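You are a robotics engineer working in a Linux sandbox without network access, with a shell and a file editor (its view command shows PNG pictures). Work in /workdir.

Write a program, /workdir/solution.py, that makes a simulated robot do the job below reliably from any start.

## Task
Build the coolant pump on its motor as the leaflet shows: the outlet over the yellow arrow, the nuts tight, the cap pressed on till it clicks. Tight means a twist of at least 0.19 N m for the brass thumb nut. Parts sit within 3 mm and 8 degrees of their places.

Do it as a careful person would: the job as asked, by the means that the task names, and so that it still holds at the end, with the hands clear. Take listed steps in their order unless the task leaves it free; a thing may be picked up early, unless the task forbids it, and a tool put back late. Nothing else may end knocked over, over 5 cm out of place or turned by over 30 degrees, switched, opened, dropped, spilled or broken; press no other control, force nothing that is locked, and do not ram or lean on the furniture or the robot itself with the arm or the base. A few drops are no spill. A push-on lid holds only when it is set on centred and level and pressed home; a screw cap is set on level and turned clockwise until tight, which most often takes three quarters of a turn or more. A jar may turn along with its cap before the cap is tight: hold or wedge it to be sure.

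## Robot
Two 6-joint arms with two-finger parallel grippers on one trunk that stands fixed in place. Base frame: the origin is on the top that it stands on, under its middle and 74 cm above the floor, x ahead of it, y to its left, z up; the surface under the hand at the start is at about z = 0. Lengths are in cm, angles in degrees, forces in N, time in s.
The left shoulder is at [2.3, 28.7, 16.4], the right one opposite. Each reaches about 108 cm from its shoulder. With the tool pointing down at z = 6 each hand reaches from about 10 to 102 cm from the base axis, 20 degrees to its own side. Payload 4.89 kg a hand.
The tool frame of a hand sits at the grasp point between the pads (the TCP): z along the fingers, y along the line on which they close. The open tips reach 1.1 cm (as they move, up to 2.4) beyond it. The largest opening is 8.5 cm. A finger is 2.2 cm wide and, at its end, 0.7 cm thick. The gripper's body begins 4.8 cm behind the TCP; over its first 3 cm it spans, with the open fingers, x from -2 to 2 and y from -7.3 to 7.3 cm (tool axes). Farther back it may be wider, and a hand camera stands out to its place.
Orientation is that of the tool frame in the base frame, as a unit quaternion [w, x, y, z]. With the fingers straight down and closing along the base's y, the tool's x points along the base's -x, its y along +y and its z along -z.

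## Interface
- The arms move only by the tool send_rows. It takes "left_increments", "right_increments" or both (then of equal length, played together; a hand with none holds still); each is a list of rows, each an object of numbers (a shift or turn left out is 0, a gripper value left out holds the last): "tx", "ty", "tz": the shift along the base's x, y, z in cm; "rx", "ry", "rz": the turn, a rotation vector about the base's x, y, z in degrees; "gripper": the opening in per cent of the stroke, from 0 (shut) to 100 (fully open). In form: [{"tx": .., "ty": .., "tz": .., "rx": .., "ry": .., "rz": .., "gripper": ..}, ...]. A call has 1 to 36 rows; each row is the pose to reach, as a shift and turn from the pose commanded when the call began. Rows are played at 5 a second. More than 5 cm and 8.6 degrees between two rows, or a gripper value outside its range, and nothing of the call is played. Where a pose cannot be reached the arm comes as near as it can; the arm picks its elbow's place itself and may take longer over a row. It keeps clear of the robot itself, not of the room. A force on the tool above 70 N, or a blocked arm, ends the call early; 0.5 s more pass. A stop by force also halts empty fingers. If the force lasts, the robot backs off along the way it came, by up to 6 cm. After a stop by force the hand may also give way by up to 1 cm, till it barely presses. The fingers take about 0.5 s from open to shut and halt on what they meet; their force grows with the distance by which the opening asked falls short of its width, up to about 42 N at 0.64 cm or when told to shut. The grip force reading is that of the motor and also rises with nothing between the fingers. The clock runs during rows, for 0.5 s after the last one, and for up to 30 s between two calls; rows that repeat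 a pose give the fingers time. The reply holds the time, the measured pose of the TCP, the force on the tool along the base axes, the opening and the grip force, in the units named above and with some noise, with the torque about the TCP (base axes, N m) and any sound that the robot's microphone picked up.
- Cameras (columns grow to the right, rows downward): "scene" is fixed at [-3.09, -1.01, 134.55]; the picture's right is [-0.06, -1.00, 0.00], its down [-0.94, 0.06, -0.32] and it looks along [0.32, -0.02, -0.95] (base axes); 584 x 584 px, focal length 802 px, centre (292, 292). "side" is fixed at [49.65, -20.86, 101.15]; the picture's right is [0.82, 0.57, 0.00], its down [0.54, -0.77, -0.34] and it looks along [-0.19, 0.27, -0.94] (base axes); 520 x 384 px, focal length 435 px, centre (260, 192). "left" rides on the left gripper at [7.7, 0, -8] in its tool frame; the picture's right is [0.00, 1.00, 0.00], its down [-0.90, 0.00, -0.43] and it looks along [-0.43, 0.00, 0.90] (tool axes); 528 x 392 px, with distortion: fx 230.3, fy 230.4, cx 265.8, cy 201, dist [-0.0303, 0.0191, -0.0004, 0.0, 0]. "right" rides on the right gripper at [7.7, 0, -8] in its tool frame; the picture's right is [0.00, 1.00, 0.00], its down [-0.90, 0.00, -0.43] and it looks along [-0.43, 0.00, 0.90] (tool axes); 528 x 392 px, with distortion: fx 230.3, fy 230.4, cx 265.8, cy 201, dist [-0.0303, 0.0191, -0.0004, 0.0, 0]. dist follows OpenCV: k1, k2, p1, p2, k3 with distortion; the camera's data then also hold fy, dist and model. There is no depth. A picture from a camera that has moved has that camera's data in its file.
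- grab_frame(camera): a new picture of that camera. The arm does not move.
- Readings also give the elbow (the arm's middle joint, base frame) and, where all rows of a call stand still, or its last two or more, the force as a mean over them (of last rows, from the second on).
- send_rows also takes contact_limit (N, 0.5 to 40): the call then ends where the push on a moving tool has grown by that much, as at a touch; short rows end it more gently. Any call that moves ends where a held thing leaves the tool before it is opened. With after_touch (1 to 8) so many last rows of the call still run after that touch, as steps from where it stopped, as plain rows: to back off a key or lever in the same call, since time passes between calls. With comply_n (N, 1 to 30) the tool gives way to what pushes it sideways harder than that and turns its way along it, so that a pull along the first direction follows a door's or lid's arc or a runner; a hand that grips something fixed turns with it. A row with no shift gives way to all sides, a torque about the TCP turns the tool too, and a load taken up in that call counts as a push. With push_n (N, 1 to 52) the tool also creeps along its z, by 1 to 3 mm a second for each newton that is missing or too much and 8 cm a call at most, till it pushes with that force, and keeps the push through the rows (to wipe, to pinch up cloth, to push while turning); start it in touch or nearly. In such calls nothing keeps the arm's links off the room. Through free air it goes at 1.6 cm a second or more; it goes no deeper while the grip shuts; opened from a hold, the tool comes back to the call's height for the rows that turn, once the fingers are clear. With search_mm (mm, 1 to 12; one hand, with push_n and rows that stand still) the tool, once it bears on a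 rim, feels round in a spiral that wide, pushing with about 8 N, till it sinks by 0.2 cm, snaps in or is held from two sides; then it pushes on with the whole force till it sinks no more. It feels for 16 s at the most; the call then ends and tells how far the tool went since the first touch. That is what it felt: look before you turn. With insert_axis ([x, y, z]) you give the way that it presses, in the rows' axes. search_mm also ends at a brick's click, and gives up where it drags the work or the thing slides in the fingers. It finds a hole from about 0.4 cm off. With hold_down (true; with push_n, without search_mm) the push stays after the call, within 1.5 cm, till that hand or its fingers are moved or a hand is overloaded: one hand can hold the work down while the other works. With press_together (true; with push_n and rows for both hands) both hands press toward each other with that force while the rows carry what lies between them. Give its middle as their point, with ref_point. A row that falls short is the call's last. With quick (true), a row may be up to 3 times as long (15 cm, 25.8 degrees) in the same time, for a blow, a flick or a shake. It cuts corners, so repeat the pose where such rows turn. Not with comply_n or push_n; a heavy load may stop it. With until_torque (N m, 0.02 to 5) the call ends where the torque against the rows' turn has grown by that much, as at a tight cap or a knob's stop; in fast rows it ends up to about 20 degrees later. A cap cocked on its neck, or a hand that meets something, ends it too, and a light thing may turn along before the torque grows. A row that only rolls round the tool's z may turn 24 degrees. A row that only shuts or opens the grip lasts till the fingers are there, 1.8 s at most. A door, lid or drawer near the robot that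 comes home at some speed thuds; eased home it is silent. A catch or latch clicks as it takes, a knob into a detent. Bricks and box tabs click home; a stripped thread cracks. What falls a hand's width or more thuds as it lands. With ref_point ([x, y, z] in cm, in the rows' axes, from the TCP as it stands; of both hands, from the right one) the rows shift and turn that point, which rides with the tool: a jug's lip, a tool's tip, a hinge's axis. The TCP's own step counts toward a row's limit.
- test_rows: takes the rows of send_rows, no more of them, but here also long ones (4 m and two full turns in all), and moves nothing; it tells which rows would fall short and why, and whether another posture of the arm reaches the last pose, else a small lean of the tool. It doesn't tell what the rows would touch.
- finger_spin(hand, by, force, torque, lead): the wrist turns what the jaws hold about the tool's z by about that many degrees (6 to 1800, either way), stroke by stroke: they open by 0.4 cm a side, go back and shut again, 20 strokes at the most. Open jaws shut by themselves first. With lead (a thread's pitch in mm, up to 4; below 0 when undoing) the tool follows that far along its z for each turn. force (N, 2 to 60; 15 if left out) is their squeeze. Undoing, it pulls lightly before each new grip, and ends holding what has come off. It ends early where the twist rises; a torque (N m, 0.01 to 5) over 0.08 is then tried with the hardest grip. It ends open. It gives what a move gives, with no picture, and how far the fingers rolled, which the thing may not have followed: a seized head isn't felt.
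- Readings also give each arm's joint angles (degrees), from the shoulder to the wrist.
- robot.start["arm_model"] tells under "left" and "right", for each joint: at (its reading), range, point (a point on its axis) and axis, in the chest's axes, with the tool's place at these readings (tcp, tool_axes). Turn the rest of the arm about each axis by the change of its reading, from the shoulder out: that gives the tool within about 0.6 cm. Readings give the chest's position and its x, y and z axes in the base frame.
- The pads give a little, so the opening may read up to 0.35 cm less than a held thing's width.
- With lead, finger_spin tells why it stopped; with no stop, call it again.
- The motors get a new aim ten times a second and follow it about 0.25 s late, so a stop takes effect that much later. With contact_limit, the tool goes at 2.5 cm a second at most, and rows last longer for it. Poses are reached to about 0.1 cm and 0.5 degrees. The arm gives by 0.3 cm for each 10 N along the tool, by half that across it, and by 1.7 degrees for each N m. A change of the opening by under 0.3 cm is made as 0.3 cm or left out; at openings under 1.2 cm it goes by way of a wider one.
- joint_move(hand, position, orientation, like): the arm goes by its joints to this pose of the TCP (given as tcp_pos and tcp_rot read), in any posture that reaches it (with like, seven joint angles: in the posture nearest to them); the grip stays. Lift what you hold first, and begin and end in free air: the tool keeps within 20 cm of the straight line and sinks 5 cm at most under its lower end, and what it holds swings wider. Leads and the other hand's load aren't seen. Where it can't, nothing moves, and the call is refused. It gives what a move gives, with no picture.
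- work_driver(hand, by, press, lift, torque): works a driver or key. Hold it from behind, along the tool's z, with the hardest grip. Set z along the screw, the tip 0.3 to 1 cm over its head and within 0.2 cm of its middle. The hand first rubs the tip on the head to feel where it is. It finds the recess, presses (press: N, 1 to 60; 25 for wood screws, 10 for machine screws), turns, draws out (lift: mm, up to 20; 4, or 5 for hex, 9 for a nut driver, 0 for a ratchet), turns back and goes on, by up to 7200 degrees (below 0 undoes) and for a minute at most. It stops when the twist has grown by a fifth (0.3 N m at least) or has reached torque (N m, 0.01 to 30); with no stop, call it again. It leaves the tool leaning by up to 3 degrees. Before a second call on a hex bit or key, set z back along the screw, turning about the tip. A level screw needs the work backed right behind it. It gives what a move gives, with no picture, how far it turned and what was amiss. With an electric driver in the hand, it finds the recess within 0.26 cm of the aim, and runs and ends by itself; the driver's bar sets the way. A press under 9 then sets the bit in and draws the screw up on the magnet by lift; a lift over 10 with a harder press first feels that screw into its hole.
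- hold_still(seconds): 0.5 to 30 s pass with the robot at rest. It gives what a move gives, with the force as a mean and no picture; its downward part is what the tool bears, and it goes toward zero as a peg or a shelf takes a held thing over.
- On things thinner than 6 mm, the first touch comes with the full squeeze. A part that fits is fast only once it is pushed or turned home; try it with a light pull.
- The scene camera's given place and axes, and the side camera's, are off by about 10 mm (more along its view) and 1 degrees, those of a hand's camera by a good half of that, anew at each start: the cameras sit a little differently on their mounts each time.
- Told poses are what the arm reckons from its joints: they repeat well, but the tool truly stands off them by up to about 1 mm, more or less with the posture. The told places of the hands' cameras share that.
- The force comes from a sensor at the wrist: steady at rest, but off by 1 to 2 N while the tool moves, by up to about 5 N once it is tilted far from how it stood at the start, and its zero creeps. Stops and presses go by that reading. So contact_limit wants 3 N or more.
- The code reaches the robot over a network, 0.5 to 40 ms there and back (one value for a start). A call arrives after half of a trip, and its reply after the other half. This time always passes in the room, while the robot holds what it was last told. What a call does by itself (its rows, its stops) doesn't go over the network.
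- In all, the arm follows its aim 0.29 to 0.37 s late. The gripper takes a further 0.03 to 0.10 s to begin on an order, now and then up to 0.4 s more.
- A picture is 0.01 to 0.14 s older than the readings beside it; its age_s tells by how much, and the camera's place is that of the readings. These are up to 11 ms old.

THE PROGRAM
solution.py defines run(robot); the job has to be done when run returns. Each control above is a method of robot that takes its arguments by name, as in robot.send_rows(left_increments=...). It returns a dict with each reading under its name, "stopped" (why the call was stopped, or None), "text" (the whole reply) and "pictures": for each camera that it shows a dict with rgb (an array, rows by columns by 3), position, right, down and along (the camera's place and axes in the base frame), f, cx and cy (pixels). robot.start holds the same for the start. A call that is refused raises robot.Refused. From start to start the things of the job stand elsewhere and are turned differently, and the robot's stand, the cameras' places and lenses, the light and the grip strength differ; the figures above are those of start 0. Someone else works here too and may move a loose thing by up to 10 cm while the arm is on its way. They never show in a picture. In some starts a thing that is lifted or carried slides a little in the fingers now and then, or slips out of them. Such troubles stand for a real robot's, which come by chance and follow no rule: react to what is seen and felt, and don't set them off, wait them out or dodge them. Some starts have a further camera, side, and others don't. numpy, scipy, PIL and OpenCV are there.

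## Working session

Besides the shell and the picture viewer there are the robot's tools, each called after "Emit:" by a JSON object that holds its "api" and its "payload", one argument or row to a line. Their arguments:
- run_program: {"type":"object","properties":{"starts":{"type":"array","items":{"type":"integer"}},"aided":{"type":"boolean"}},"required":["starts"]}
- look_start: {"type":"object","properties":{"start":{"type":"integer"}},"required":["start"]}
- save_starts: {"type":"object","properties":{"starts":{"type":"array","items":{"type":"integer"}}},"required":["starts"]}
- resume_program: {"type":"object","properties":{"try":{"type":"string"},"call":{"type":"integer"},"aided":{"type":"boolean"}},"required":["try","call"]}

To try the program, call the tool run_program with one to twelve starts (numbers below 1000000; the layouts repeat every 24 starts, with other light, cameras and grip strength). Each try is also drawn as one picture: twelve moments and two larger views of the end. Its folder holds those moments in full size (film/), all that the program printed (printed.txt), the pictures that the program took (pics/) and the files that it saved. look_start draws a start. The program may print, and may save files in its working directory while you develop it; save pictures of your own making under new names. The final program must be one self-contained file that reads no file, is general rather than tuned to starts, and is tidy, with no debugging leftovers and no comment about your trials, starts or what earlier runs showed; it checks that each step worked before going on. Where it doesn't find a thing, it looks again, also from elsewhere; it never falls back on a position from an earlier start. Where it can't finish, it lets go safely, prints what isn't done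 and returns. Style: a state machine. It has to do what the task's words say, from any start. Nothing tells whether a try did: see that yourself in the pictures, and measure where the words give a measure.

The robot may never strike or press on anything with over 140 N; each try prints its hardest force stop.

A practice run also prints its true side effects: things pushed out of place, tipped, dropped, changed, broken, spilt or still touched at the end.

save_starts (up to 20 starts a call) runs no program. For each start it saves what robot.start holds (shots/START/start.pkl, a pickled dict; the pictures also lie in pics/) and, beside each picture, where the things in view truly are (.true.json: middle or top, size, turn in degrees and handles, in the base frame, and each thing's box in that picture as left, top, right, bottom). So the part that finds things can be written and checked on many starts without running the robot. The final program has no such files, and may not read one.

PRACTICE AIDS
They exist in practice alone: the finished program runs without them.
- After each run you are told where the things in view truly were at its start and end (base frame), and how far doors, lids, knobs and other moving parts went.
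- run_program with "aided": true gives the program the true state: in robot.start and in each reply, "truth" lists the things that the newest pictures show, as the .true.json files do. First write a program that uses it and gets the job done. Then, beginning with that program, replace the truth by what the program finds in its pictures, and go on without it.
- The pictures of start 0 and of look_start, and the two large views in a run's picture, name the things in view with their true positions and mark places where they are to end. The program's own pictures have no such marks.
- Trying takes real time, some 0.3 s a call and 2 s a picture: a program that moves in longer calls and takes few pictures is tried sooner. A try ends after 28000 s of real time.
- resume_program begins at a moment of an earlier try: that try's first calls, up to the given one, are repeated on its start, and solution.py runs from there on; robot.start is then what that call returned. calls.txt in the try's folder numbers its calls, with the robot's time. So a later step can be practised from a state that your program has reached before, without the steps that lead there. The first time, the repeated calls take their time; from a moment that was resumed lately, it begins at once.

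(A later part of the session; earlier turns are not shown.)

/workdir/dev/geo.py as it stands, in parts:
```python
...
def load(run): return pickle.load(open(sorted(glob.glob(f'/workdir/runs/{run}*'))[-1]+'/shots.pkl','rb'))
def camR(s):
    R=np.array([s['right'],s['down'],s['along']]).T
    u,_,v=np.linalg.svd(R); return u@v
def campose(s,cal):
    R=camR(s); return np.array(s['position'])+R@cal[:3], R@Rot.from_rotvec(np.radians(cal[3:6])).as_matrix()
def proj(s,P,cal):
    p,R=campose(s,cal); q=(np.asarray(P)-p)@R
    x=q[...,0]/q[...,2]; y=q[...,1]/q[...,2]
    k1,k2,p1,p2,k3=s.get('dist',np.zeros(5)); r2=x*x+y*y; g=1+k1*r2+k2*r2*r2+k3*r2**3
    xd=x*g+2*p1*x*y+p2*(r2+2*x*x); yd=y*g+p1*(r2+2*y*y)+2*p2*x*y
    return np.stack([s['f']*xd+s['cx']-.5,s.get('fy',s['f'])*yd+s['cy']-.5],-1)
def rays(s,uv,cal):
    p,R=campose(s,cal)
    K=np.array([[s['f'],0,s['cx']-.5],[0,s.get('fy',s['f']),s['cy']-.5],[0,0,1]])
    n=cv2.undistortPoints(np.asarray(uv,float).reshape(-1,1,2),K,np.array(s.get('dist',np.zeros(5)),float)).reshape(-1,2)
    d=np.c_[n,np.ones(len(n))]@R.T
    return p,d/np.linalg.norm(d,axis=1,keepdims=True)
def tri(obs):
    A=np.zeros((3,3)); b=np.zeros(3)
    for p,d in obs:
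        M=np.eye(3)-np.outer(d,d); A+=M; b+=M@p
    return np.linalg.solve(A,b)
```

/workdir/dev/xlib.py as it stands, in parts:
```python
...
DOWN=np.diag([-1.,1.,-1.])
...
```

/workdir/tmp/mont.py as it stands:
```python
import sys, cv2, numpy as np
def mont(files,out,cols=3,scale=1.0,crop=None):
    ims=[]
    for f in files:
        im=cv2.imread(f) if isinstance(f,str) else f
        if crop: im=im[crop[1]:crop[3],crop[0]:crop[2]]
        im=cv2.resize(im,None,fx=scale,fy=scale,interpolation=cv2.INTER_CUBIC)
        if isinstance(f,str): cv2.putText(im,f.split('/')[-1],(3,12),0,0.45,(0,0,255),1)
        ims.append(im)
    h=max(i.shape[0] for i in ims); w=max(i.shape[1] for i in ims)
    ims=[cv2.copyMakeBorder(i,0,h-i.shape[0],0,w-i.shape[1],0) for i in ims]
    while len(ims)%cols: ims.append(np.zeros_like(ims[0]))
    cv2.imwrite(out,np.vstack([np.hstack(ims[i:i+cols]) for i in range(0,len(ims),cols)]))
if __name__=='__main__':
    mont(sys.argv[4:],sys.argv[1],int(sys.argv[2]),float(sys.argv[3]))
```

View /workdir/tmp/o.png

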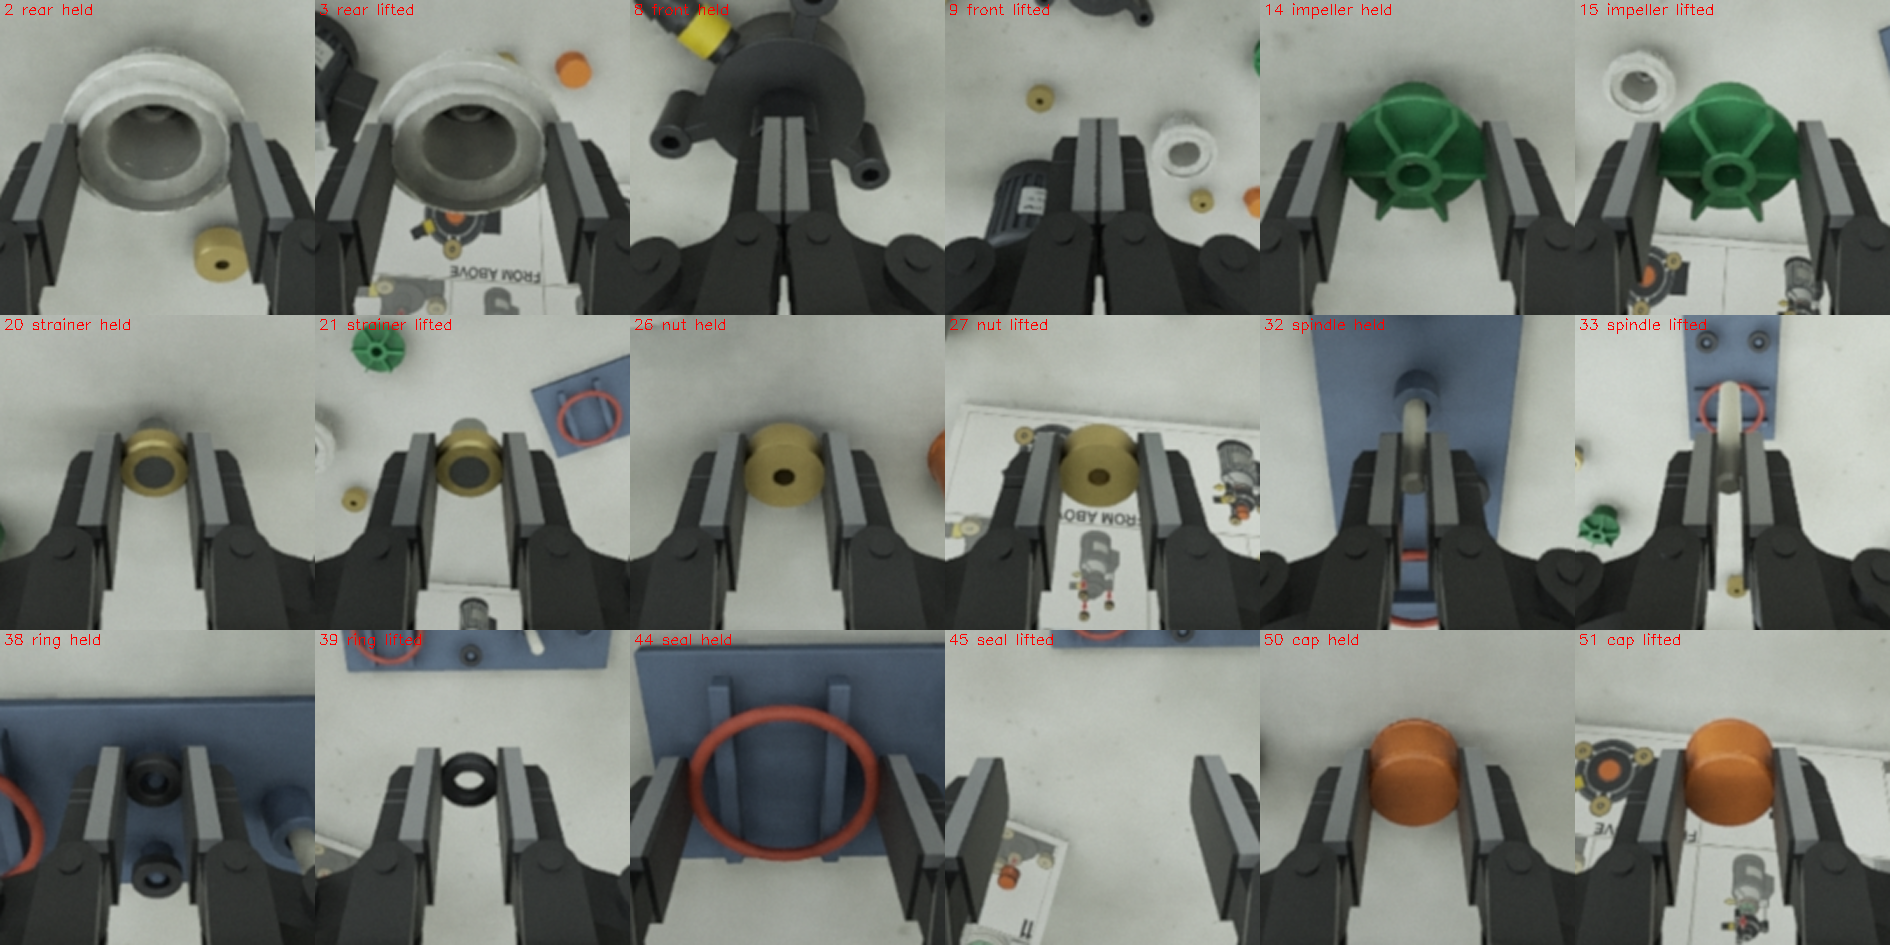

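```bash
cd /workdir; cat > dev/shape.py <<'E'
import sys; sys.path.insert(0,'/workdir/dev'); sys.path.insert(0,'/workdir/tmp')
from geo import *
from mont import mont
from scipy import ndimage as ndi
CT=np.array([[0,1,0],[-0.9027,0,-0.4303],[-0.4303,0,0.9027]]).T
def loadT(run):
    S=load(run)
    for s in S:
        if s['cam'] in('left','right'):
            s['R']=camR(s)@CT.T; s['tcp']=np.array(s['state'][s['cam']+'_tcp_pos']); s['w']=s['state'][s['cam']+'_gripper_width']
            s['position']=s['tcp']+s['R']@[7.7,0,-8]
    return S
CAL=pickle.load(open('/workdir/tmp/calT_005.pkl','rb'))
def reach(w): return 2.43-5.7+np.sqrt(5.7**2-(w/2-0.6)**2)
def samples(m,eye,ns):
    P=[];T=[];I=[]
    for k,(cx,cy,r,z) in enumerate(m.get('c',[])):
        a=np.arange(ns[k])*2*np.pi/ns[k]
        P.append(np.c_[cx+r*np.cos(a),cy+r*np.sin(a),z+0*a]); T.append(np.c_[-np.sin(a),np.cos(a),0*a])
    for cx,cy,r,z0,z1 in m.get('f',[]):
        d=eye[:2]-[cx,cy]; b=np.arctan2(d[1],d[0]); h=np.arccos(min(1,r/np.linalg.norm(d)))
        for a in(b-h,b+h):
            z=np.linspace(z0,z1,10)[1:-1]
            P.append(np.c_[cx+r*np.cos(a)+0*z,cy+r*np.sin(a)+0*z,z]); T.append(np.tile([0,0,1.],(len(z),1)))
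    for p,q in m.get('l',[]):
        p=np.array(p,float);q=np.array(q,float); t=np.linspace(0,1,12)[1:-1,None]
        P.append(p+(q-p)*t); T.append(np.tile((q-p)/np.linalg.norm(q-p),(len(t),1)))
    return np.vstack(P),np.vstack(T)
def visible(m,P,eye):
    d=eye-P; d/=np.linalg.norm(d,axis=1,keepdims=True)
    Q=P[:,None]+d[:,None]*np.r_[np.arange(0.04,1,0.05),np.arange(1,8,0.15)][None,:,None]
    ok=np.ones(len(P),bool); e=0.02
    for cx,cy,ri,ro,z0,z1 in m.get('s',[]):
        r=np.hypot(Q[...,0]-cx,Q[...,1]-cy)
        ok&=~((r>ri+(e if ri>0 else -1))&(r<ro-e)&(Q[...,2]>z0+e)&(Q[...,2]<z1-e)).any(1)
    return ok
def nofinger(s,Pw,eye,owner=None):
    o=owner or s
    d=eye-Pw; L=np.linalg.norm(d,axis=1,keepdims=True); d/=L
    Q=(Pw[:,None]+d[:,None]*(L[:,None]*np.linspace(0.005,0.8,150)[None,:,None])-o['tcp'])@o['R']
    y=abs(Q[...,1])-o['w']/2; z=Q[...,2]-reach(o['w']); x=abs(Q[...,0])
    return ~(((y>-0.08)&(y<1.6)&(z<0.1)&(z>-5)&(x<1.25))|((y>-.6)&(y<4)&(z<-3.5)&(z>-8)&(x<2))).any(1)
def fit(fn,x0,views,free,its=(3,2,1.5,1.2,1.2),prior=0.3,show=None,zoom=5,half=45):
    # fn(x,view)->(model,origin,R)
    x=dict(x0); ns=[int(np.clip(c[2]*30,16,64)) for c in fn(x,views[0])[0].get('c',[])]
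    for s in views:
        if 'lab' not in s: s['lab']=cv2.GaussianBlur(s['rgb'].astype(np.float32),(0,0),0.5)
    def pts(x,s):
        m,o,R=fn(x,s); cal=CAL[s['cam']]; eye=campose(s,cal)[0]; e=(eye-o)@R
        P,T=samples(m,e,ns); return m,P,T,o,R,e,eye,cal
    for win in its:
        obs=[]
        for s in views:
            m,P,T,o,R,e,eye,cal=pts(x,s); Pw=o+P@R.T
            ok=visible(m,P,e)&nofinger(s,Pw,eye)
            if 'owner' in s: ok&=nofinger(s,Pw,eye,s['owner'])
            u=proj(s,Pw,cal); t=proj(s,Pw+T@R.T*0.01,cal)-u; t/=np.linalg.norm(t,axis=1,keepdims=True)+1e-9; n=np.c_[-t[:,1],t[:,0]]
            ok&=(u>4).all(1)&(u<[524,388]).all(1)
            k=np.arange(-win-0.75,win+0.76,0.25)
            G=0
            for dt in(-1,0,1):
                q=u[:,None]+n[:,None]*k[None,:,None]+t[:,None]*dt
                G=G+np.stack([ndi.map_coordinates(s['lab'][...,c],[q[...,1],q[...,0]],order=3 if 0 else 1,mode='nearest') for c in range(3)],-1)/3
            g=np.linalg.norm(G[:,4:]-G[:,:-4],axis=-1); kk=k[2:-2]
            j=g.argmax(1); ok&=(j>0)&(j<g.shape[1]-1); j=np.clip(j,1,g.shape[1]-2); r=np.arange(len(j))
            a,b,c=g[r,j-1],g[r,j],g[r,j+1]; off=kk[j]+0.25*0.5*(a-c)/(a-2*b+c-1e-9)
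            w=ok*np.clip((b-3)/15,0,1)
            obs.append((u+n*off[:,None],n,np.sqrt(w),ok))
        def res(v):
            y=dict(x); y.update(zip(free,v)); out=[]
            for s,(q,n,w,ok) in zip(views,obs):
                m,P,T,o,R,e,eye,cal=pts(y,s); out.append((((proj(s,o+P@R.T,cal)-q)*n).sum(1)*w)[w>0])
            out.append((v-[x0[k] for k in free])*prior)
            return np.concatenate(out)
        if not free: break
        r=least_squares(res,[x[k] for k in free],loss='cauchy',f_scale=0.4); x.update(zip(free,r.x))
    if free:
        sd=np.sqrt(np.diag(np.linalg.inv(r.jac.T@r.jac)))*0.5
        print(' '.join(f'{k}={x[k]:.3f}({e:.3f})' for k,e in zip(free,sd)),'| med',np.median(abs(r.fun)).round(3),len(r.fun))
    ims=[]
    for s in views:
        m,P,T,o,R,e,eye,cal=pts(x,s); Pw=o+P@R.T; ok=visible(m,P,e)&nofinger(s,Pw,eye); u=proj(s,Pw,cal)
        c=(u.min(0)+u.max(0))/2; hf=max((u.max(0)-u.min(0)).max()/2+6,15); z=230/hf
        M=np.array([[z,0,230-z*c[0]],[0,z,230-z*c[1]]]); im=cv2.warpAffine(np.ascontiguousarray(s['rgb'][:,:,::-1]),M,(460,460),flags=cv2.INTER_CUBIC)
        if show=='bright': im=(255*(im/255.)**0.55).astype(np.uint8)
        for q in u[ok]: cv2.circle(im,tuple(np.round((M@[*q,1])*8).astype(int)),9,(255,0,255),-1,cv2.LINE_AA,3)
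        ims.append(im)
    mont(ims[:12],'/workdir/tmp/o.png',4)
    return x
def Rz(a): return Rot.from_euler('z',a,degrees=True).as_matrix()
def pol(r,a): return r*np.cos(np.radians(a)),r*np.sin(np.radians(a))
E
cat > tmp/motor.py <<'E'
import sys; sys.path.insert(0,'/workdir/dev')
from shape import *
A=loadT('004'); B=loadT('005')
V=A[24:28]+B[31:34]+[A[21]]
def fn(x,s):
    st=[pol(x['rs'],a) for a in(60,180,300)]
    c=[(0,0,x['rb'],x['zf']),(0,0,x['rf'],x['zf']),(0,0,x['rm'],x['zm']),(0,0,x['r0'],0)]
    f=[(*p,x['rst'],x['zf']+.3,x['zs']-0.3) for p in st]
    l=[]
    for a in (60,180,300):
        R=Rz(a); w=x['w']; e=x['e']; z=x['zf']
        l+=[(R@[3.2,w,z],R@[e,w,z]),(R@[3.2,-w,z],R@[e,-w,z]),(R@[e,w,z],R@[e,-w,z])]
    za=x['za']
    l+=[([x['at'],0,za],[x['ab'],x['aw'],za]),([x['at'],0,za],[x['ab'],-x['aw'],za]),([3.2,x['sw'],za],[x['ab'],x['sw'],za]),([3.2,-x['sw'],za],[x['ab'],-x['sw'],za])]
    c+=[(*p,x['rtip'],x['zs']) for p in st]
    sol=[(0,0,x['rb'],x['rf'],9,x['zf']),(0,0,0,x['rm'],0,x['zm'])]
    o=np.array([x['x'],x['y'],x['z'] if 'side' in s['tag'] else 0])
    if s['cam']=='left': o=o+[x['lx'],x['ly'],0]
    return dict(c=c,f=f,l=l,s=sol),o,Rz(x['yaw'])
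x=dict(x=44.7,y=-21.6,z=0,lx=0,ly=0,yaw=-86,rs=4.6,rb=1.9,rf=3.0,zf=12.4,zs=17.8,rm=4.2,zm=9.6,r0=4.2,rst=0.28,rtip=0.2,w=0.6,e=5.4,za=12,at=5.8,ab=4.3,aw=1.1,sw=0.45)
# rough start by triangulation
def T(obs): return tri([(lambda p,d:(p,d[0]))(*rays(s,[u],CAL[s['cam']])) for s,u in obs])
k=1902/1736/1.2
print('bore',T([(A[24],(280*k,(1072-858)*k)),(A[25],((868-579)*k,(1071-858)*k)),(A[26],((1452-1157)*k,(1078-858)*k)),(A[27],(296*k,(1509-1287)*k))]))
print('arrow',T([(A[24],(200*k,(1073-858)*k)),(A[25],((818-579)*k,(998-858)*k)),(A[26],((1493-1157)*k,(1002-858)*k)),(A[27],(332*k,(1441-1287)*k))]))
print('stud',T([(A[24],(364*k,(1110-858)*k)),(A[25],((914-579)*k,(1170-858)*k)),(A[26],((1420-1157)*k,(1183-858)*k))]))
exec(open('/workdir/tmp/ov.py').read())
E
echo "" > tmp/ov.py; python3 tmp/motor.py
```

```text
bore [ 43.63672897 -22.91850961  11.96581634]
arrow [ 43.88378568 -28.79141295  11.55258196]
stud [ 43.21737609 -18.32193105  17.58112677]
```

```bash
cd /workdir; cat > tmp/ov.py <<'E'
x.update(x=43.64,y=-22.92,yaw=-86,zf=12.0,za=11.55,zs=17.75,zm=9.0,at=5.9)
x=fit(fn,x,V,'x y yaw zf rb rf'.split(),its=(4,3))
x=fit(fn,x,V,[k for k in x])
print({k:round(float(v),3) for k,v in x.items()})
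E
python3 tmp/motor.py
```

```text
bore [ 43.63672897 -22.91850961  11.96581634]
arrow [ 43.88378568 -28.79141295  11.55258196]
stud [ 43.21737609 -18.32193105  17.58112677]
x=43.558(0.003) y=-22.825(0.004) yaw=-86.207(0.064) zf=12.362(0.007) rb=1.828(0.004) rf=3.112(0.005) | med 0.863 2359
x=43.553(0.002) y=-22.827(0.003) z=0.117(0.008) lx=0.015(0.012) ly=-0.162(0.020) yaw=-86.227(0.037) rs=4.491(0.004) rb=1.828(0.005) rf=3.107(0.005) zf=12.376(0.008) zs=17.767(0.009) rm=4.188(0.005) zm=8.809(0.011) r0=4.202(0.008) rst=0.292(0.004) rtip=0.189(0.005) w=0.769(0.005) e=5.267(0.008) za=11.479(0.010) at=6.035(0.022) ab=4.404(1.385) aw=1.093(0.932) sw=0.522(0.006) | med 0.275 2240
{'x': 43.553, 'y': -22.827, 'z': 0.117, 'lx': 0.015, 'ly': -0.162, 'yaw': -86.227, 'rs': 4.491, 'rb': 1.828, 'rf': 3.107, 'zf': 12.376, 'zs': 17.767, 'rm': 4.188, 'zm': 8.809, 'r0': 4.202, 'rst': 0.292, 'rtip': 0.189, 'w': 0.769, 'e': 5.267, 'za': 11.479, 'at': 6.035, 'ab': 4.404, 'aw': 1.093, 'sw': 0.522}
```

View /workdir/tmp/o.png

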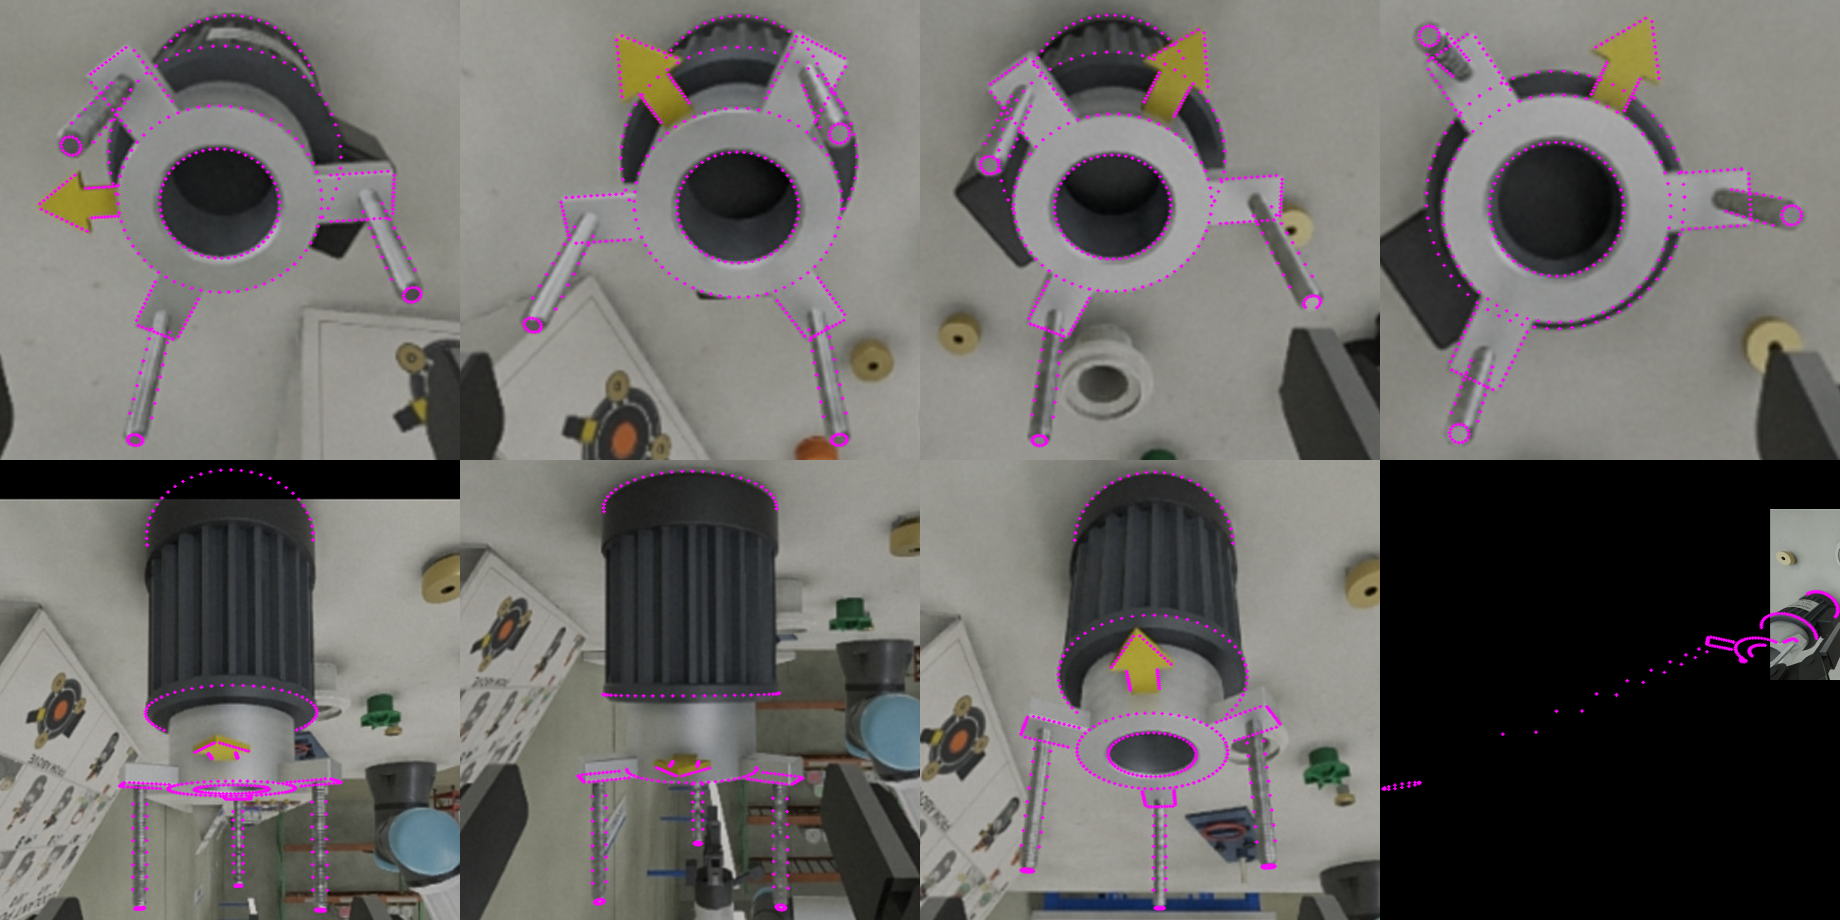

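```bash
cd /workdir; cat > tmp/parts.py <<'E'
import sys; sys.path.insert(0,'/workdir/dev')
from shape import *
A=loadT('004'); C=loadT('006')
what=sys.argv[1]
def held(i,base):
    # views of the held part: own camera (2) and side camera (2)
    V=[C[i+2],C[i+3],C[i+4],C[i+5]]
    for s in V:
        s['held']=True
        st=s['state']; q=st['left_tcp_rot']
        s['owner']=dict(tcp=np.array(st['left_tcp_pos']),R=Rot.from_quat([*q[1:],q[0]]).as_matrix(),w=st['left_gripper_width'])
    return V
def pose(x,s):
    if s.get('held'):
        o=s['owner']; R=o['R']@np.diag([-1,1,-1.])
        p=o['tcp']+R@[x['hx'],x['hy'],x['hz']]
        if s['cam']=='right': p=p+[x['sx'],0,x['sz']]
        return p,R
    return np.array([x['x'],x['y'],0]),np.eye(3)
H=dict(hx=0,hy=0,sx=0,sz=0)
if what=='rear':
    V=[A[15],A[16],A[17],A[18],A[20],A[21],A[22],A[23]]+held(0,0)
    def fn(x,s):
        c=[(0,0,x['rr'],x['zt']),(0,0,x['ri'],x['zt']),(0,0,x['rf'],x['z2']),(0,0,x['rf'],x['z1']),(0,0,x['rc'],x['z3']),(0,0,x['ro'],0),(0,0,x['rb'],x['zb']),(0,0,x['rh'],x['zb'])]
        f=[(0,0,x['ro'],0,x['z1']),(0,0,x['rf'],x['z1'],x['z2'])]
        sol=[(0,0,x['ri'],x['rr'],x['z2'],x['zt']),(0,0,x['rc'],x['rf'],x['z1'],x['z2']),(0,0,x['rc'],x['ro'],0,x['z1']),(0,0,0,x['ro'],0,.3)]
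        return (dict(c=c,f=f,s=sol),*pose(x,s))
    x=dict(x=36.2,y=-8.8,hz=-5.7,**H,rr=2.4,ri=2.2,zt=4.1,rf=2.9,z2=3.4,z1=2.8,rc=1.45,z3=3.4,ro=1.75,rb=.62,rh=.45,zb=1.0)
    first='x y hx hy hz sx sz'
if what=='impeller':
    V=[A[12],A[13],A[14],A[15],A[16],A[17],A[10],A[11]]+held(12,0)
    def fn(x,s):
        c=[(0,0,x['rd'],x['z2']),(0,0,x['rd'],x['z1']),(0,0,x['rh'],x['zt']),(0,0,x['ri'],x['zt']),(0,0,x['ro'],0),(0,0,x['rj'],0)]
        f=[(0,0,x['ro'],0,x['z1'])]
        sol=[(0,0,x['ri'],x['rh'],0,x['zt']),(0,0,x['ri'],x['rd'],x['z1'],x['z2']),(0,0,x['rj'],x['ro'],0,x['z1'])]
        return (dict(c=c,f=f,s=sol),*pose(x,s))
    x=dict(x=27.5,y=-1.5,hz=-3.9,**H,rd=2.1,z1=2.0,z2=2.25,rh=.7,ri=.45,zt=3.0,ro=1.3,rj=.5)
    first='x y hx hy hz sx sz'
if what=='strainer':
    V=[A[9],A[10],A[11],A[12],A[13],A[14],A[2],A[5]]+held(18,0)
    def fn(x,s):
        c=[(0,0,x['r'],x['z2']),(0,0,x['r'],x['z1']),(0,0,x['ri'],x['zt']),(0,0,x['ro'],0)]
        f=[(0,0,x['ro'],0,x['z1'])]
        sol=[(0,0,0,x['r'],x['z1'],x['z2']),(0,0,0,x['ro'],0,x['z1'])]
        return (dict(c=c,f=f,s=sol),*pose(x,s))
    x=dict(x=23,y=5.8,hz=-3.8,**H,r=1.07,z1=1.5,z2=2.05,ri=.62,zt=2.1,ro=.62)
    first='x y hx hy hz sx sz'
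if what=='nut':
    V=[A[21],A[22],A[23],A[20],A[18],A[17],A[16],C[25]]+held(24,0)
    def fn(x,s):
        c=[(0,0,x['r'],x['zt']),(0,0,x['r'],x['z1']),(0,0,x['ri'],x['zt']),(0,0,x['ro'],0),(0,0,x['rj'],0)]
        f=[(0,0,x['ro'],0,x['z1']),(0,0,x['r'],x['z1'],x['zt'])]
        sol=[(0,0,0,x['r'],x['z1'],x['zt']),(0,0,0,x['ro'],0,x['z1'])]
        return (dict(c=c,f=f,s=sol),*pose(x,s))
    x=dict(x=44.5,y=-6,hz=-3.0,**H,r=1.2,z1=.6,ri=.32,zt=1.5,ro=.7,rj=.35)
    first='x y hx hy hz sx sz'
if what=='cap':
    V=[A[18],A[17],A[16],A[15],C[49]]+held(48,0)
    def fn(x,s):
        c=[(0,0,x['r'],x['zt']),(0,0,x['rl'],0),(0,0,x['ri'],0)]
        f=[(0,0,x['r'],.3,x['zt'])]
        sol=[(0,0,0,x['r'],0,x['zt'])]
        return (dict(c=c,f=f,s=sol),*pose(x,s))
    x=dict(x=44.9,y=.2,hz=-3.24,**H,r=1.35,rl=1.4,ri=1.1,zt=1.75)
    first='x y hx hy hz sx sz'
if what=='front':
    V=[A[28],A[29],A[30],A[12],A[14],A[9],A[25]]
    def fn(x,s):
        st=[pol(x['rs'],a) for a in(60,180,300)]
        c=[(0,0,x['r'],x['z1']),(0,0,x['r'],0),(0,0,x['rn'],x['zt']),(0,0,x['ri'],x['zt'])]
        f=[(0,0,x['r'],0,x['z1']),(0,0,x['rn'],x['z1'],x['zt'])]
        sol=[(0,0,0,x['r'],0,x['z1']),(0,0,0,x['rn'],0,x['zt'])]
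        for p in st:
            c+=[(*p,x['re'],x['ze']),(*p,x['re'],x['z0']),(*p,x['rh'],x['ze'])]; f+=[(*p,x['re'],x['z0'],x['ze'])]; sol+=[(*p,0,x['re'],x['z0'],x['ze'])]
        o=np.array([x['x'],x['y'],0])
        if s['cam']=='left': o=o+[x['lx'],x['ly'],0]
        R=Rz(x['yaw']); e=(campose(s,CAL[s['cam']])[0]-o)@R
        v=np.array([0,e[1],e[2]-x['zo']]); n=np.array([0,-v[2],v[1]])/np.linalg.norm(v)
        l=[([x['a0'],0,x['zo']]+k*n*x['ry'],[x['a1'],0,x['zo']]+k*n*x['ry']) for k in(-1,1)]
        return dict(c=c,f=f,s=sol,l=l),o,R
    def T(obs): return tri([(lambda p,d:(p,d[0]))(*rays(s,[u],CAL[s['cam']])) for s,u in obs])
    k=1902/1736/1.2
    n=T([(A[28],((859-579)*k,(1530-1287)*k)),(A[29],((1433-1157)*k,(1590-1287)*k)),(A[30],(277*k,(1963-1716)*k))]); print(n)
    e=T([(A[28],((839-579)*k,(1464-1287)*k)),(A[29],((1403-1157)*k,(1497-1287)*k)),(A[30],(256*k,(1892-1716)*k))]); print(e,np.degrees(np.arctan2(*(e-n)[1::-1])))
    y=T([(A[28],((896-579)*k,(1478-1287)*k)),(A[29],((1481-1157)*k,(1513-1287)*k)),(A[30],(319*k,(1914-1716)*k))]); print(y,np.degrees(np.arctan2(*(y-n)[1::-1])))
    x=dict(x=n[0],y=n[1],lx=0,ly=0,yaw=-133,rs=4.5,r=2.9,z1=2.4,rn=1.1,ri=.68,zt=4.6,re=.8,rh=.38,ze=2.6,z0=0,zo=1.3,ry=.75,a0=3.5,a1=4.8)
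    first='x y lx ly yaw'
if what=='board':
    V=A[0:9]
    def fn(x,s):
        c=[(x['sx'],x['sy'],x['ro'],x['sz']),(x['sx'],x['sy'],x['ri'],x['sz'])]
        f=[(x['px'],x['py'],x['pr'],2.4,5.9)]; c+=[(x['px'],x['py'],x['pt'],x['pz']),(x['hx'],0,x['hr'],x['hz']),(x['kx'],0,x['kr'],x['kz']),(x['kx'],0,x['ki'],x['kz'])]
        sol=[(x['px'],x['py'],0,x['pr'],0,6.1)]
        for y in(-x['ry'],x['ry']): c+=[(x['rx'],y,x['rr'],x['rz']),(x['rx'],y,x['rh'],x['rz'])]
        L,W,z=x['L'],x['W'],x['zb']; q=[(L,W,z),(L,-W,z),(-L,-W,z),(-L,W,z)]
        return dict(c=c,f=f,s=sol,l=[(q[i],q[(i+1)%4]) for i in range(4)]),np.array([x['x'],x['y'],0]),Rz(x['yaw'])
    V=[A[0],A[1],A[2],A[3],A[5],A[6],A[7],A[8]]
    x=dict(x=32.3,y=22.8,yaw=-68,sx=7,sy=0,ro=2.83,ri=2.45,sz=1.6,px=-4,py=0,pr=.4,pt=.36,pz=6.15,hx=-4,hr=.85,hz=2.2,kx=-8.2,kr=1.1,ki=.75,kz=1.2,rx=.5,ry=2.1,rr=.9,rh=.47,rz=1.9,L=11,W=4,zb=.5)
    first='x y yaw'
x=fit(fn,x,V,first.split(),its=(4,3))
x=fit(fn,x,V,[k for k in x],its=(2,1.5,1.5,1.2,1.2),show='bright' if what in('front','board') else None)
E
for w in rear impeller strainer nut cap front board; do echo $w; python3 tmp/parts.py $w; cp tmp/o.png tmp/fit_$w.png; done
```

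```text
rear
x=36.155(0.002) y=-8.881(0.002) hx=-0.025(0.013) hy=-0.058(0.004) hz=-5.617(0.017) sx=0.057(0.015) sz=-0.018(0.018) | med 0.619 2716
x=36.170(0.002) y=-8.866(0.002) hz=-5.723(0.011) hx=-0.002(0.009) hy=-0.061(0.003) sx=0.035(0.011) sz=-0.037(0.013) rr=2.211(0.003) ri=2.211(0.003) zt=4.088(0.004) rf=2.895(0.002) z2=3.541(0.006) z1=3.021(0.009) rc=1.460(0.002) z3=3.487(0.005) ro=1.704(0.008) rb=0.782(0.011) rh=0.511(0.010) zb=0.848(0.027) | med 0.195 2686
impeller
x=27.533(0.003) y=-1.518(0.004) hx=0.118(0.020) hy=-0.056(0.006) hz=-4.014(0.021) sx=-0.026(0.022) sz=0.078(0.023) | med 0.479 1315
x=27.531(0.002) y=-1.514(0.002) hz=-3.910(0.019) hx=0.070(0.016) hy=-0.056(0.004) sx=0.020(0.017) sz=-0.018(0.021) rd=2.099(0.002) z1=2.092(0.010) z2=2.188(0.006) rh=0.795(0.004) ri=0.437(0.004) zt=2.951(0.005) ro=1.325(0.004) rj=0.484(0.024) | med 0.248 1476
strainer
x=22.972(0.004) y=5.747(0.004) hx=0.329(0.054) hy=-0.057(0.007) hz=-4.122(0.066) sx=-0.301(0.055) sz=0.278(0.070) | med 0.527 744
x=22.971(0.004) y=5.735(0.004) hz=-3.857(0.052) hx=0.091(0.042) hy=-0.054(0.006) sx=-0.065(0.043) sz=0.149(0.056) r=0.984(0.004) z1=1.275(0.013) z2=2.107(0.007) ri=0.600(0.003) zt=2.118(0.007) ro=0.616(0.006) | med 0.252 724
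nut
x=44.509(0.004) y=-6.014(0.004) hx=0.089(0.044) hy=-0.064(0.007) hz=-3.051(0.049) sx=-0.063(0.045) sz=0.047(0.050) | med 0.308 889
x=44.516(0.005) y=-6.015(0.004) hz=-3.033(0.043) hx=0.078(0.036) hy=-0.065(0.006) sx=-0.045(0.037) sz=0.036(0.045) r=1.197(0.003) z1=0.502(0.011) ri=0.301(0.004) zt=1.498(0.009) ro=0.704(0.010) rj=0.277(0.020) | med 0.22 906
cap
x=44.927(0.009) y=0.106(0.007) hx=-0.031(0.021) hy=-0.049(0.008) hz=-3.176(0.025) sx=0.047(0.023) sz=-0.050(0.026) | med 0.259 495
x=44.980(0.012) y=0.111(0.005) hz=-3.180(0.045) hx=0.037(0.031) hy=-0.045(0.008) sx=-0.020(0.033) sz=-0.048(0.045) r=1.372(0.004) rl=1.451(0.008) ri=1.081(0.015) zt=1.665(0.020) | med 0.144 466
front
[ 20.40598101 -15.08270257   4.57164207]
[ 21.83909932 -19.20240154   2.45253268] -70.81876446619316
[ 17.7673451  -17.82954953   1.56264438] -133.84890498840903
x=20.453(0.004) y=-14.921(0.004) lx=0.021(0.006) ly=-0.121(0.007) yaw=-132.592(0.045) | med 0.596 2241
x=20.453(0.003) y=-14.959(0.004) lx=0.023(0.004) ly=-0.017(0.009) yaw=-132.549(0.031) rs=4.494(0.003) r=2.861(0.003) z1=2.607(0.008) rn=1.069(0.004) ri=0.777(0.007) zt=4.602(0.008) re=0.766(0.003) rh=0.340(0.003) ze=2.597(0.006) z0=0.056(0.014) zo=1.340(0.013) ry=0.813(0.006) a0=3.521(1.667) a1=4.825(1.667) | med 0.244 2282
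board
x=32.315(0.003) y=22.784(0.003) yaw=-68.090(0.028) | med 0.626 2214
x=32.343(0.005) y=22.819(0.006) yaw=-67.743(0.045) sx=7.021(0.008) sy=-0.100(0.010) ro=2.829(0.004) ri=2.443(0.004) sz=1.685(0.011) px=-4.003(0.008) py=-0.007(0.006) pr=0.399(0.004) pt=0.407(0.004) pz=6.077(0.011) hx=-4.018(0.010) hr=0.898(0.008) hz=2.102(0.018) kx=-8.344(0.011) kr=0.888(0.007) ki=0.818(0.008) kz=1.156(0.020) rx=0.498(0.008) ry=2.084(0.004) rr=0.928(0.004) rh=0.459(0.004) rz=1.867(0.012) L=11.071(0.010) W=4.071(0.008) zb=0.415(0.016) | med 0.263 2264
```

View /workdir/tmp/fit_rear.png

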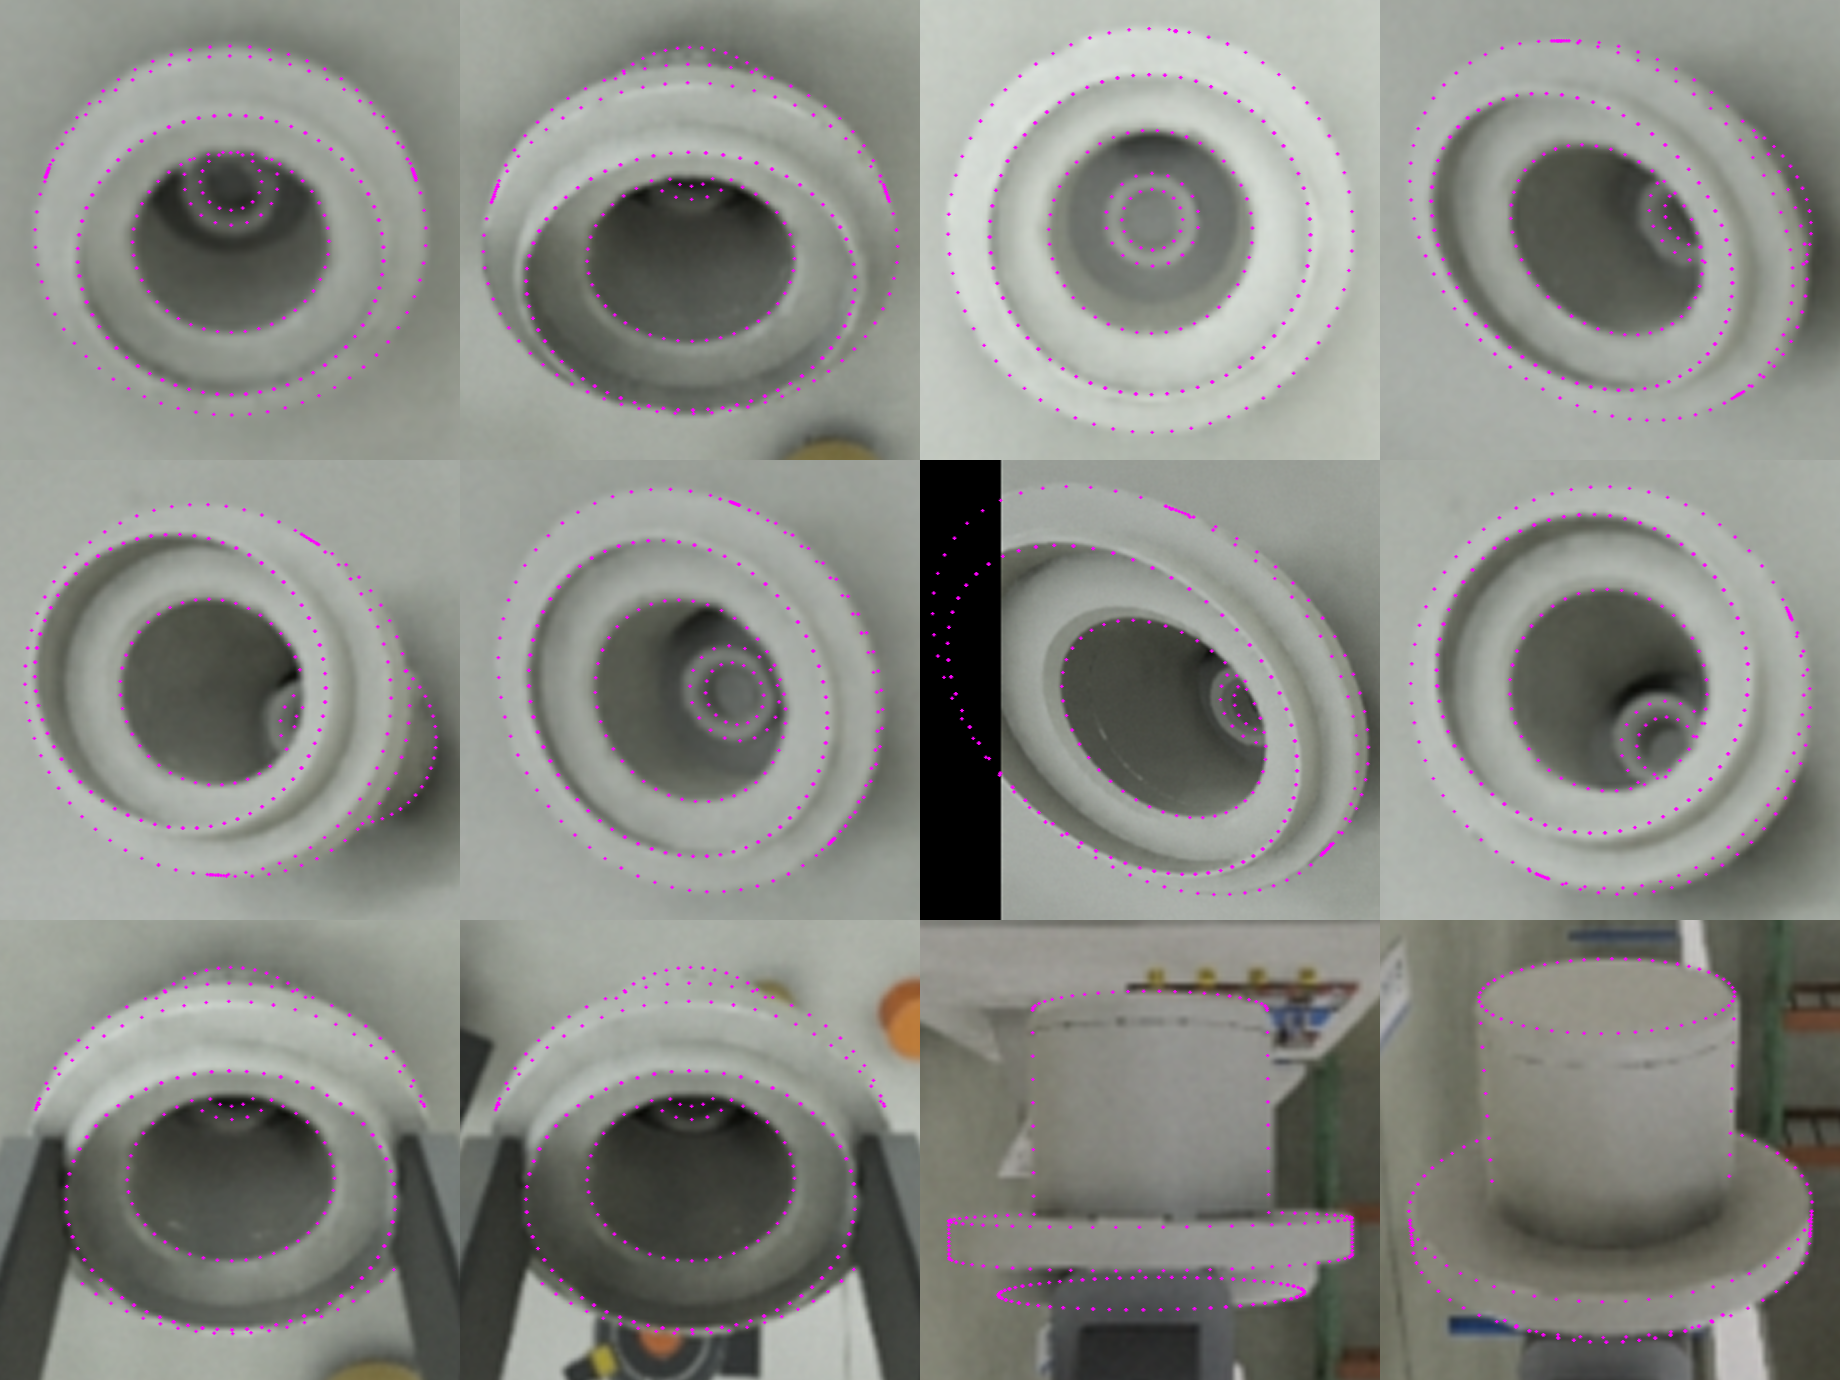

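View /workdir/tmp/fit_front.png

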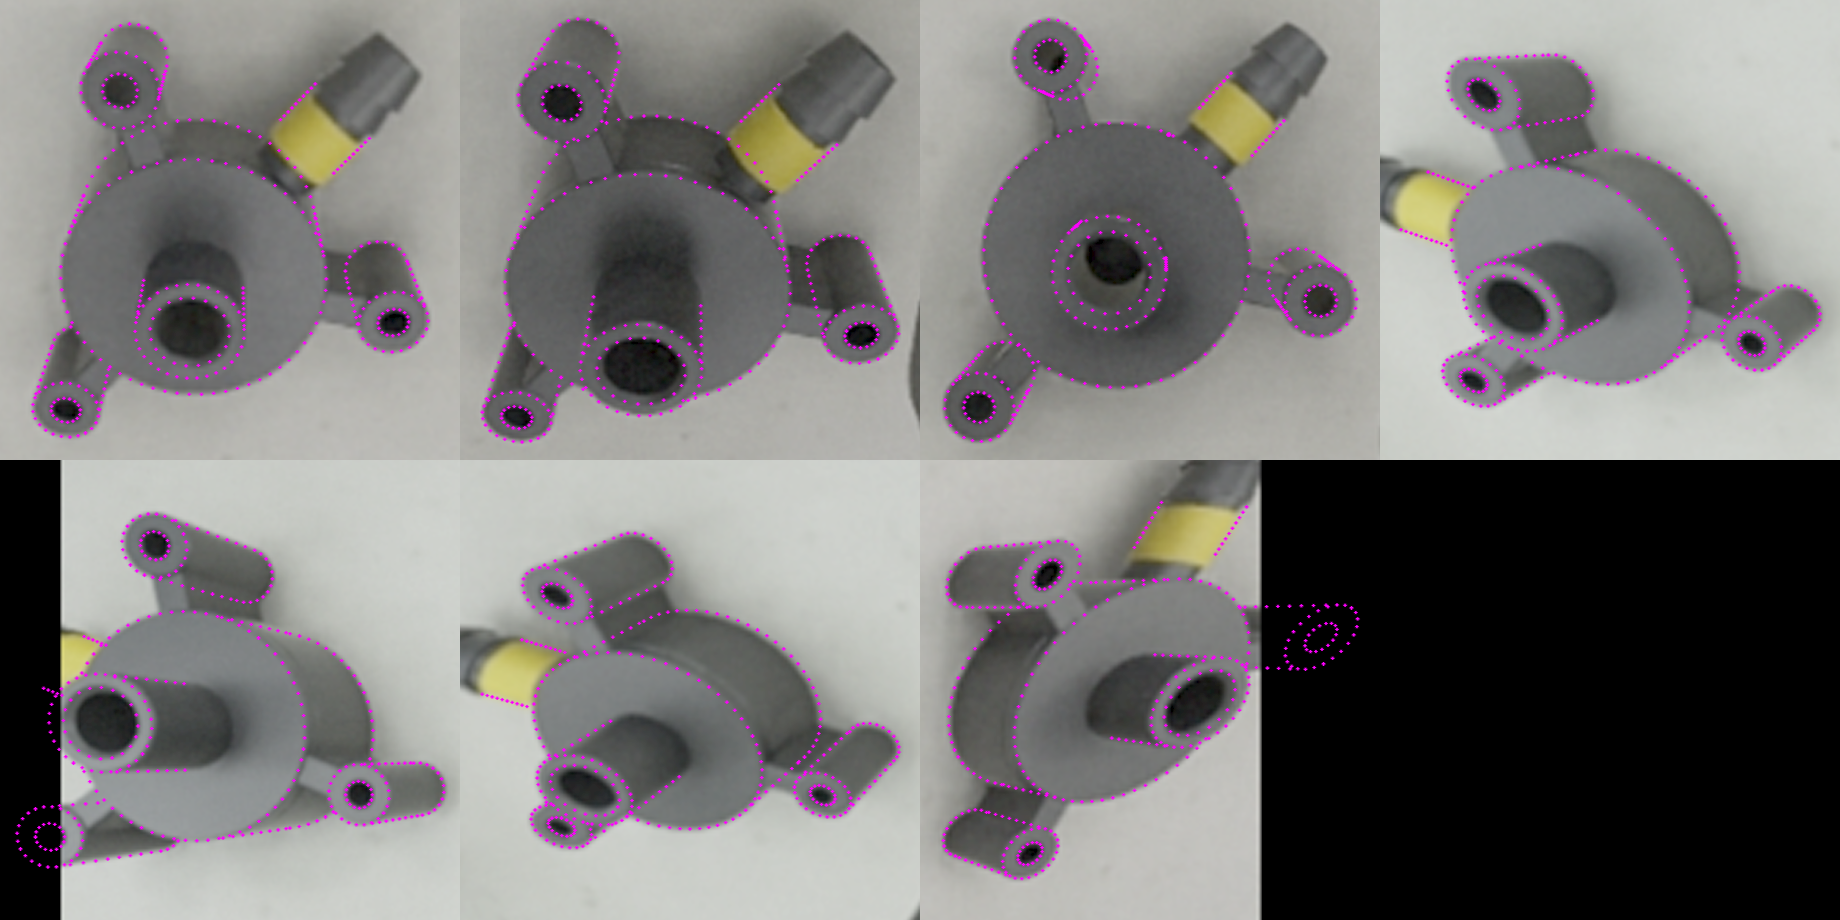

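```bash
cd /workdir; cat > solution.py <<'E'
import sys; sys.path.insert(0,'/workdir/dev')
from xlib import *
def run(robot):
    a=A(robot); h='left'
    rng=np.random.default_rng(0)
    def rel(d,n=1,rep=0,**kw):
        rows=[dict(tx=float(d[0]*i/n),ty=float(d[1]*i/n),tz=float(d[2]*i/n)) for i in range(1,n+1)]
        a.last=robot.send_rows(left_increments=rows+rows[-1:]*rep,**kw); return a.pose(h)[0]
    cmd=a.pose(h)[0]
    def to(t,n=1,rep=0,tag='',**kw):
        nonlocal cmd
        p=rel(np.array(t)-cmd,n,rep,**kw); cmd=np.array(t,float)
        print(tag,a.last['time_s'],'err',np.round(p-cmd,2),'rot',np.round(Rot.from_matrix(a.pose(h)[1]@DOWN.T).as_rotvec(degrees=True),2),'F',a.last['left_ft_force'])
        return p
    T=np.array([35,0,22.])
    for k in range(3):
        to(T+rng.uniform(-8,8,3),8,tag='away')
        p=to(T,4,tag='arrive')
        for i in range(2): p=to(cmd,tag='  wait')
        for i in range(3): p=to(cmd+T-p,tag='  fix'); print('      off',np.round(p-T,2))
        for i in range(4): p=to(cmd-[0,0,0.5],tag='  down'); print('      off',np.round(p-T,2))
    for i in range(8): to(cmd+[0.02,0,0],tag='step x')
    for i in range(8): to(cmd+[0,0.02,0],tag='step y')
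    for i in range(3):
        a.last=robot.hold_still(seconds=1); print(np.round(a.pose(h)[0]-cmd,2),a.last['left_ft_force'])
    print(robot.test_rows(left_increments=[dict(tx=-42,ty=-9,tz=-15)])['text'])
    print(robot.test_rows(left_increments=[dict(tx=-28,ty=9,tz=-15)]))
E
```

```text
(no output)
```

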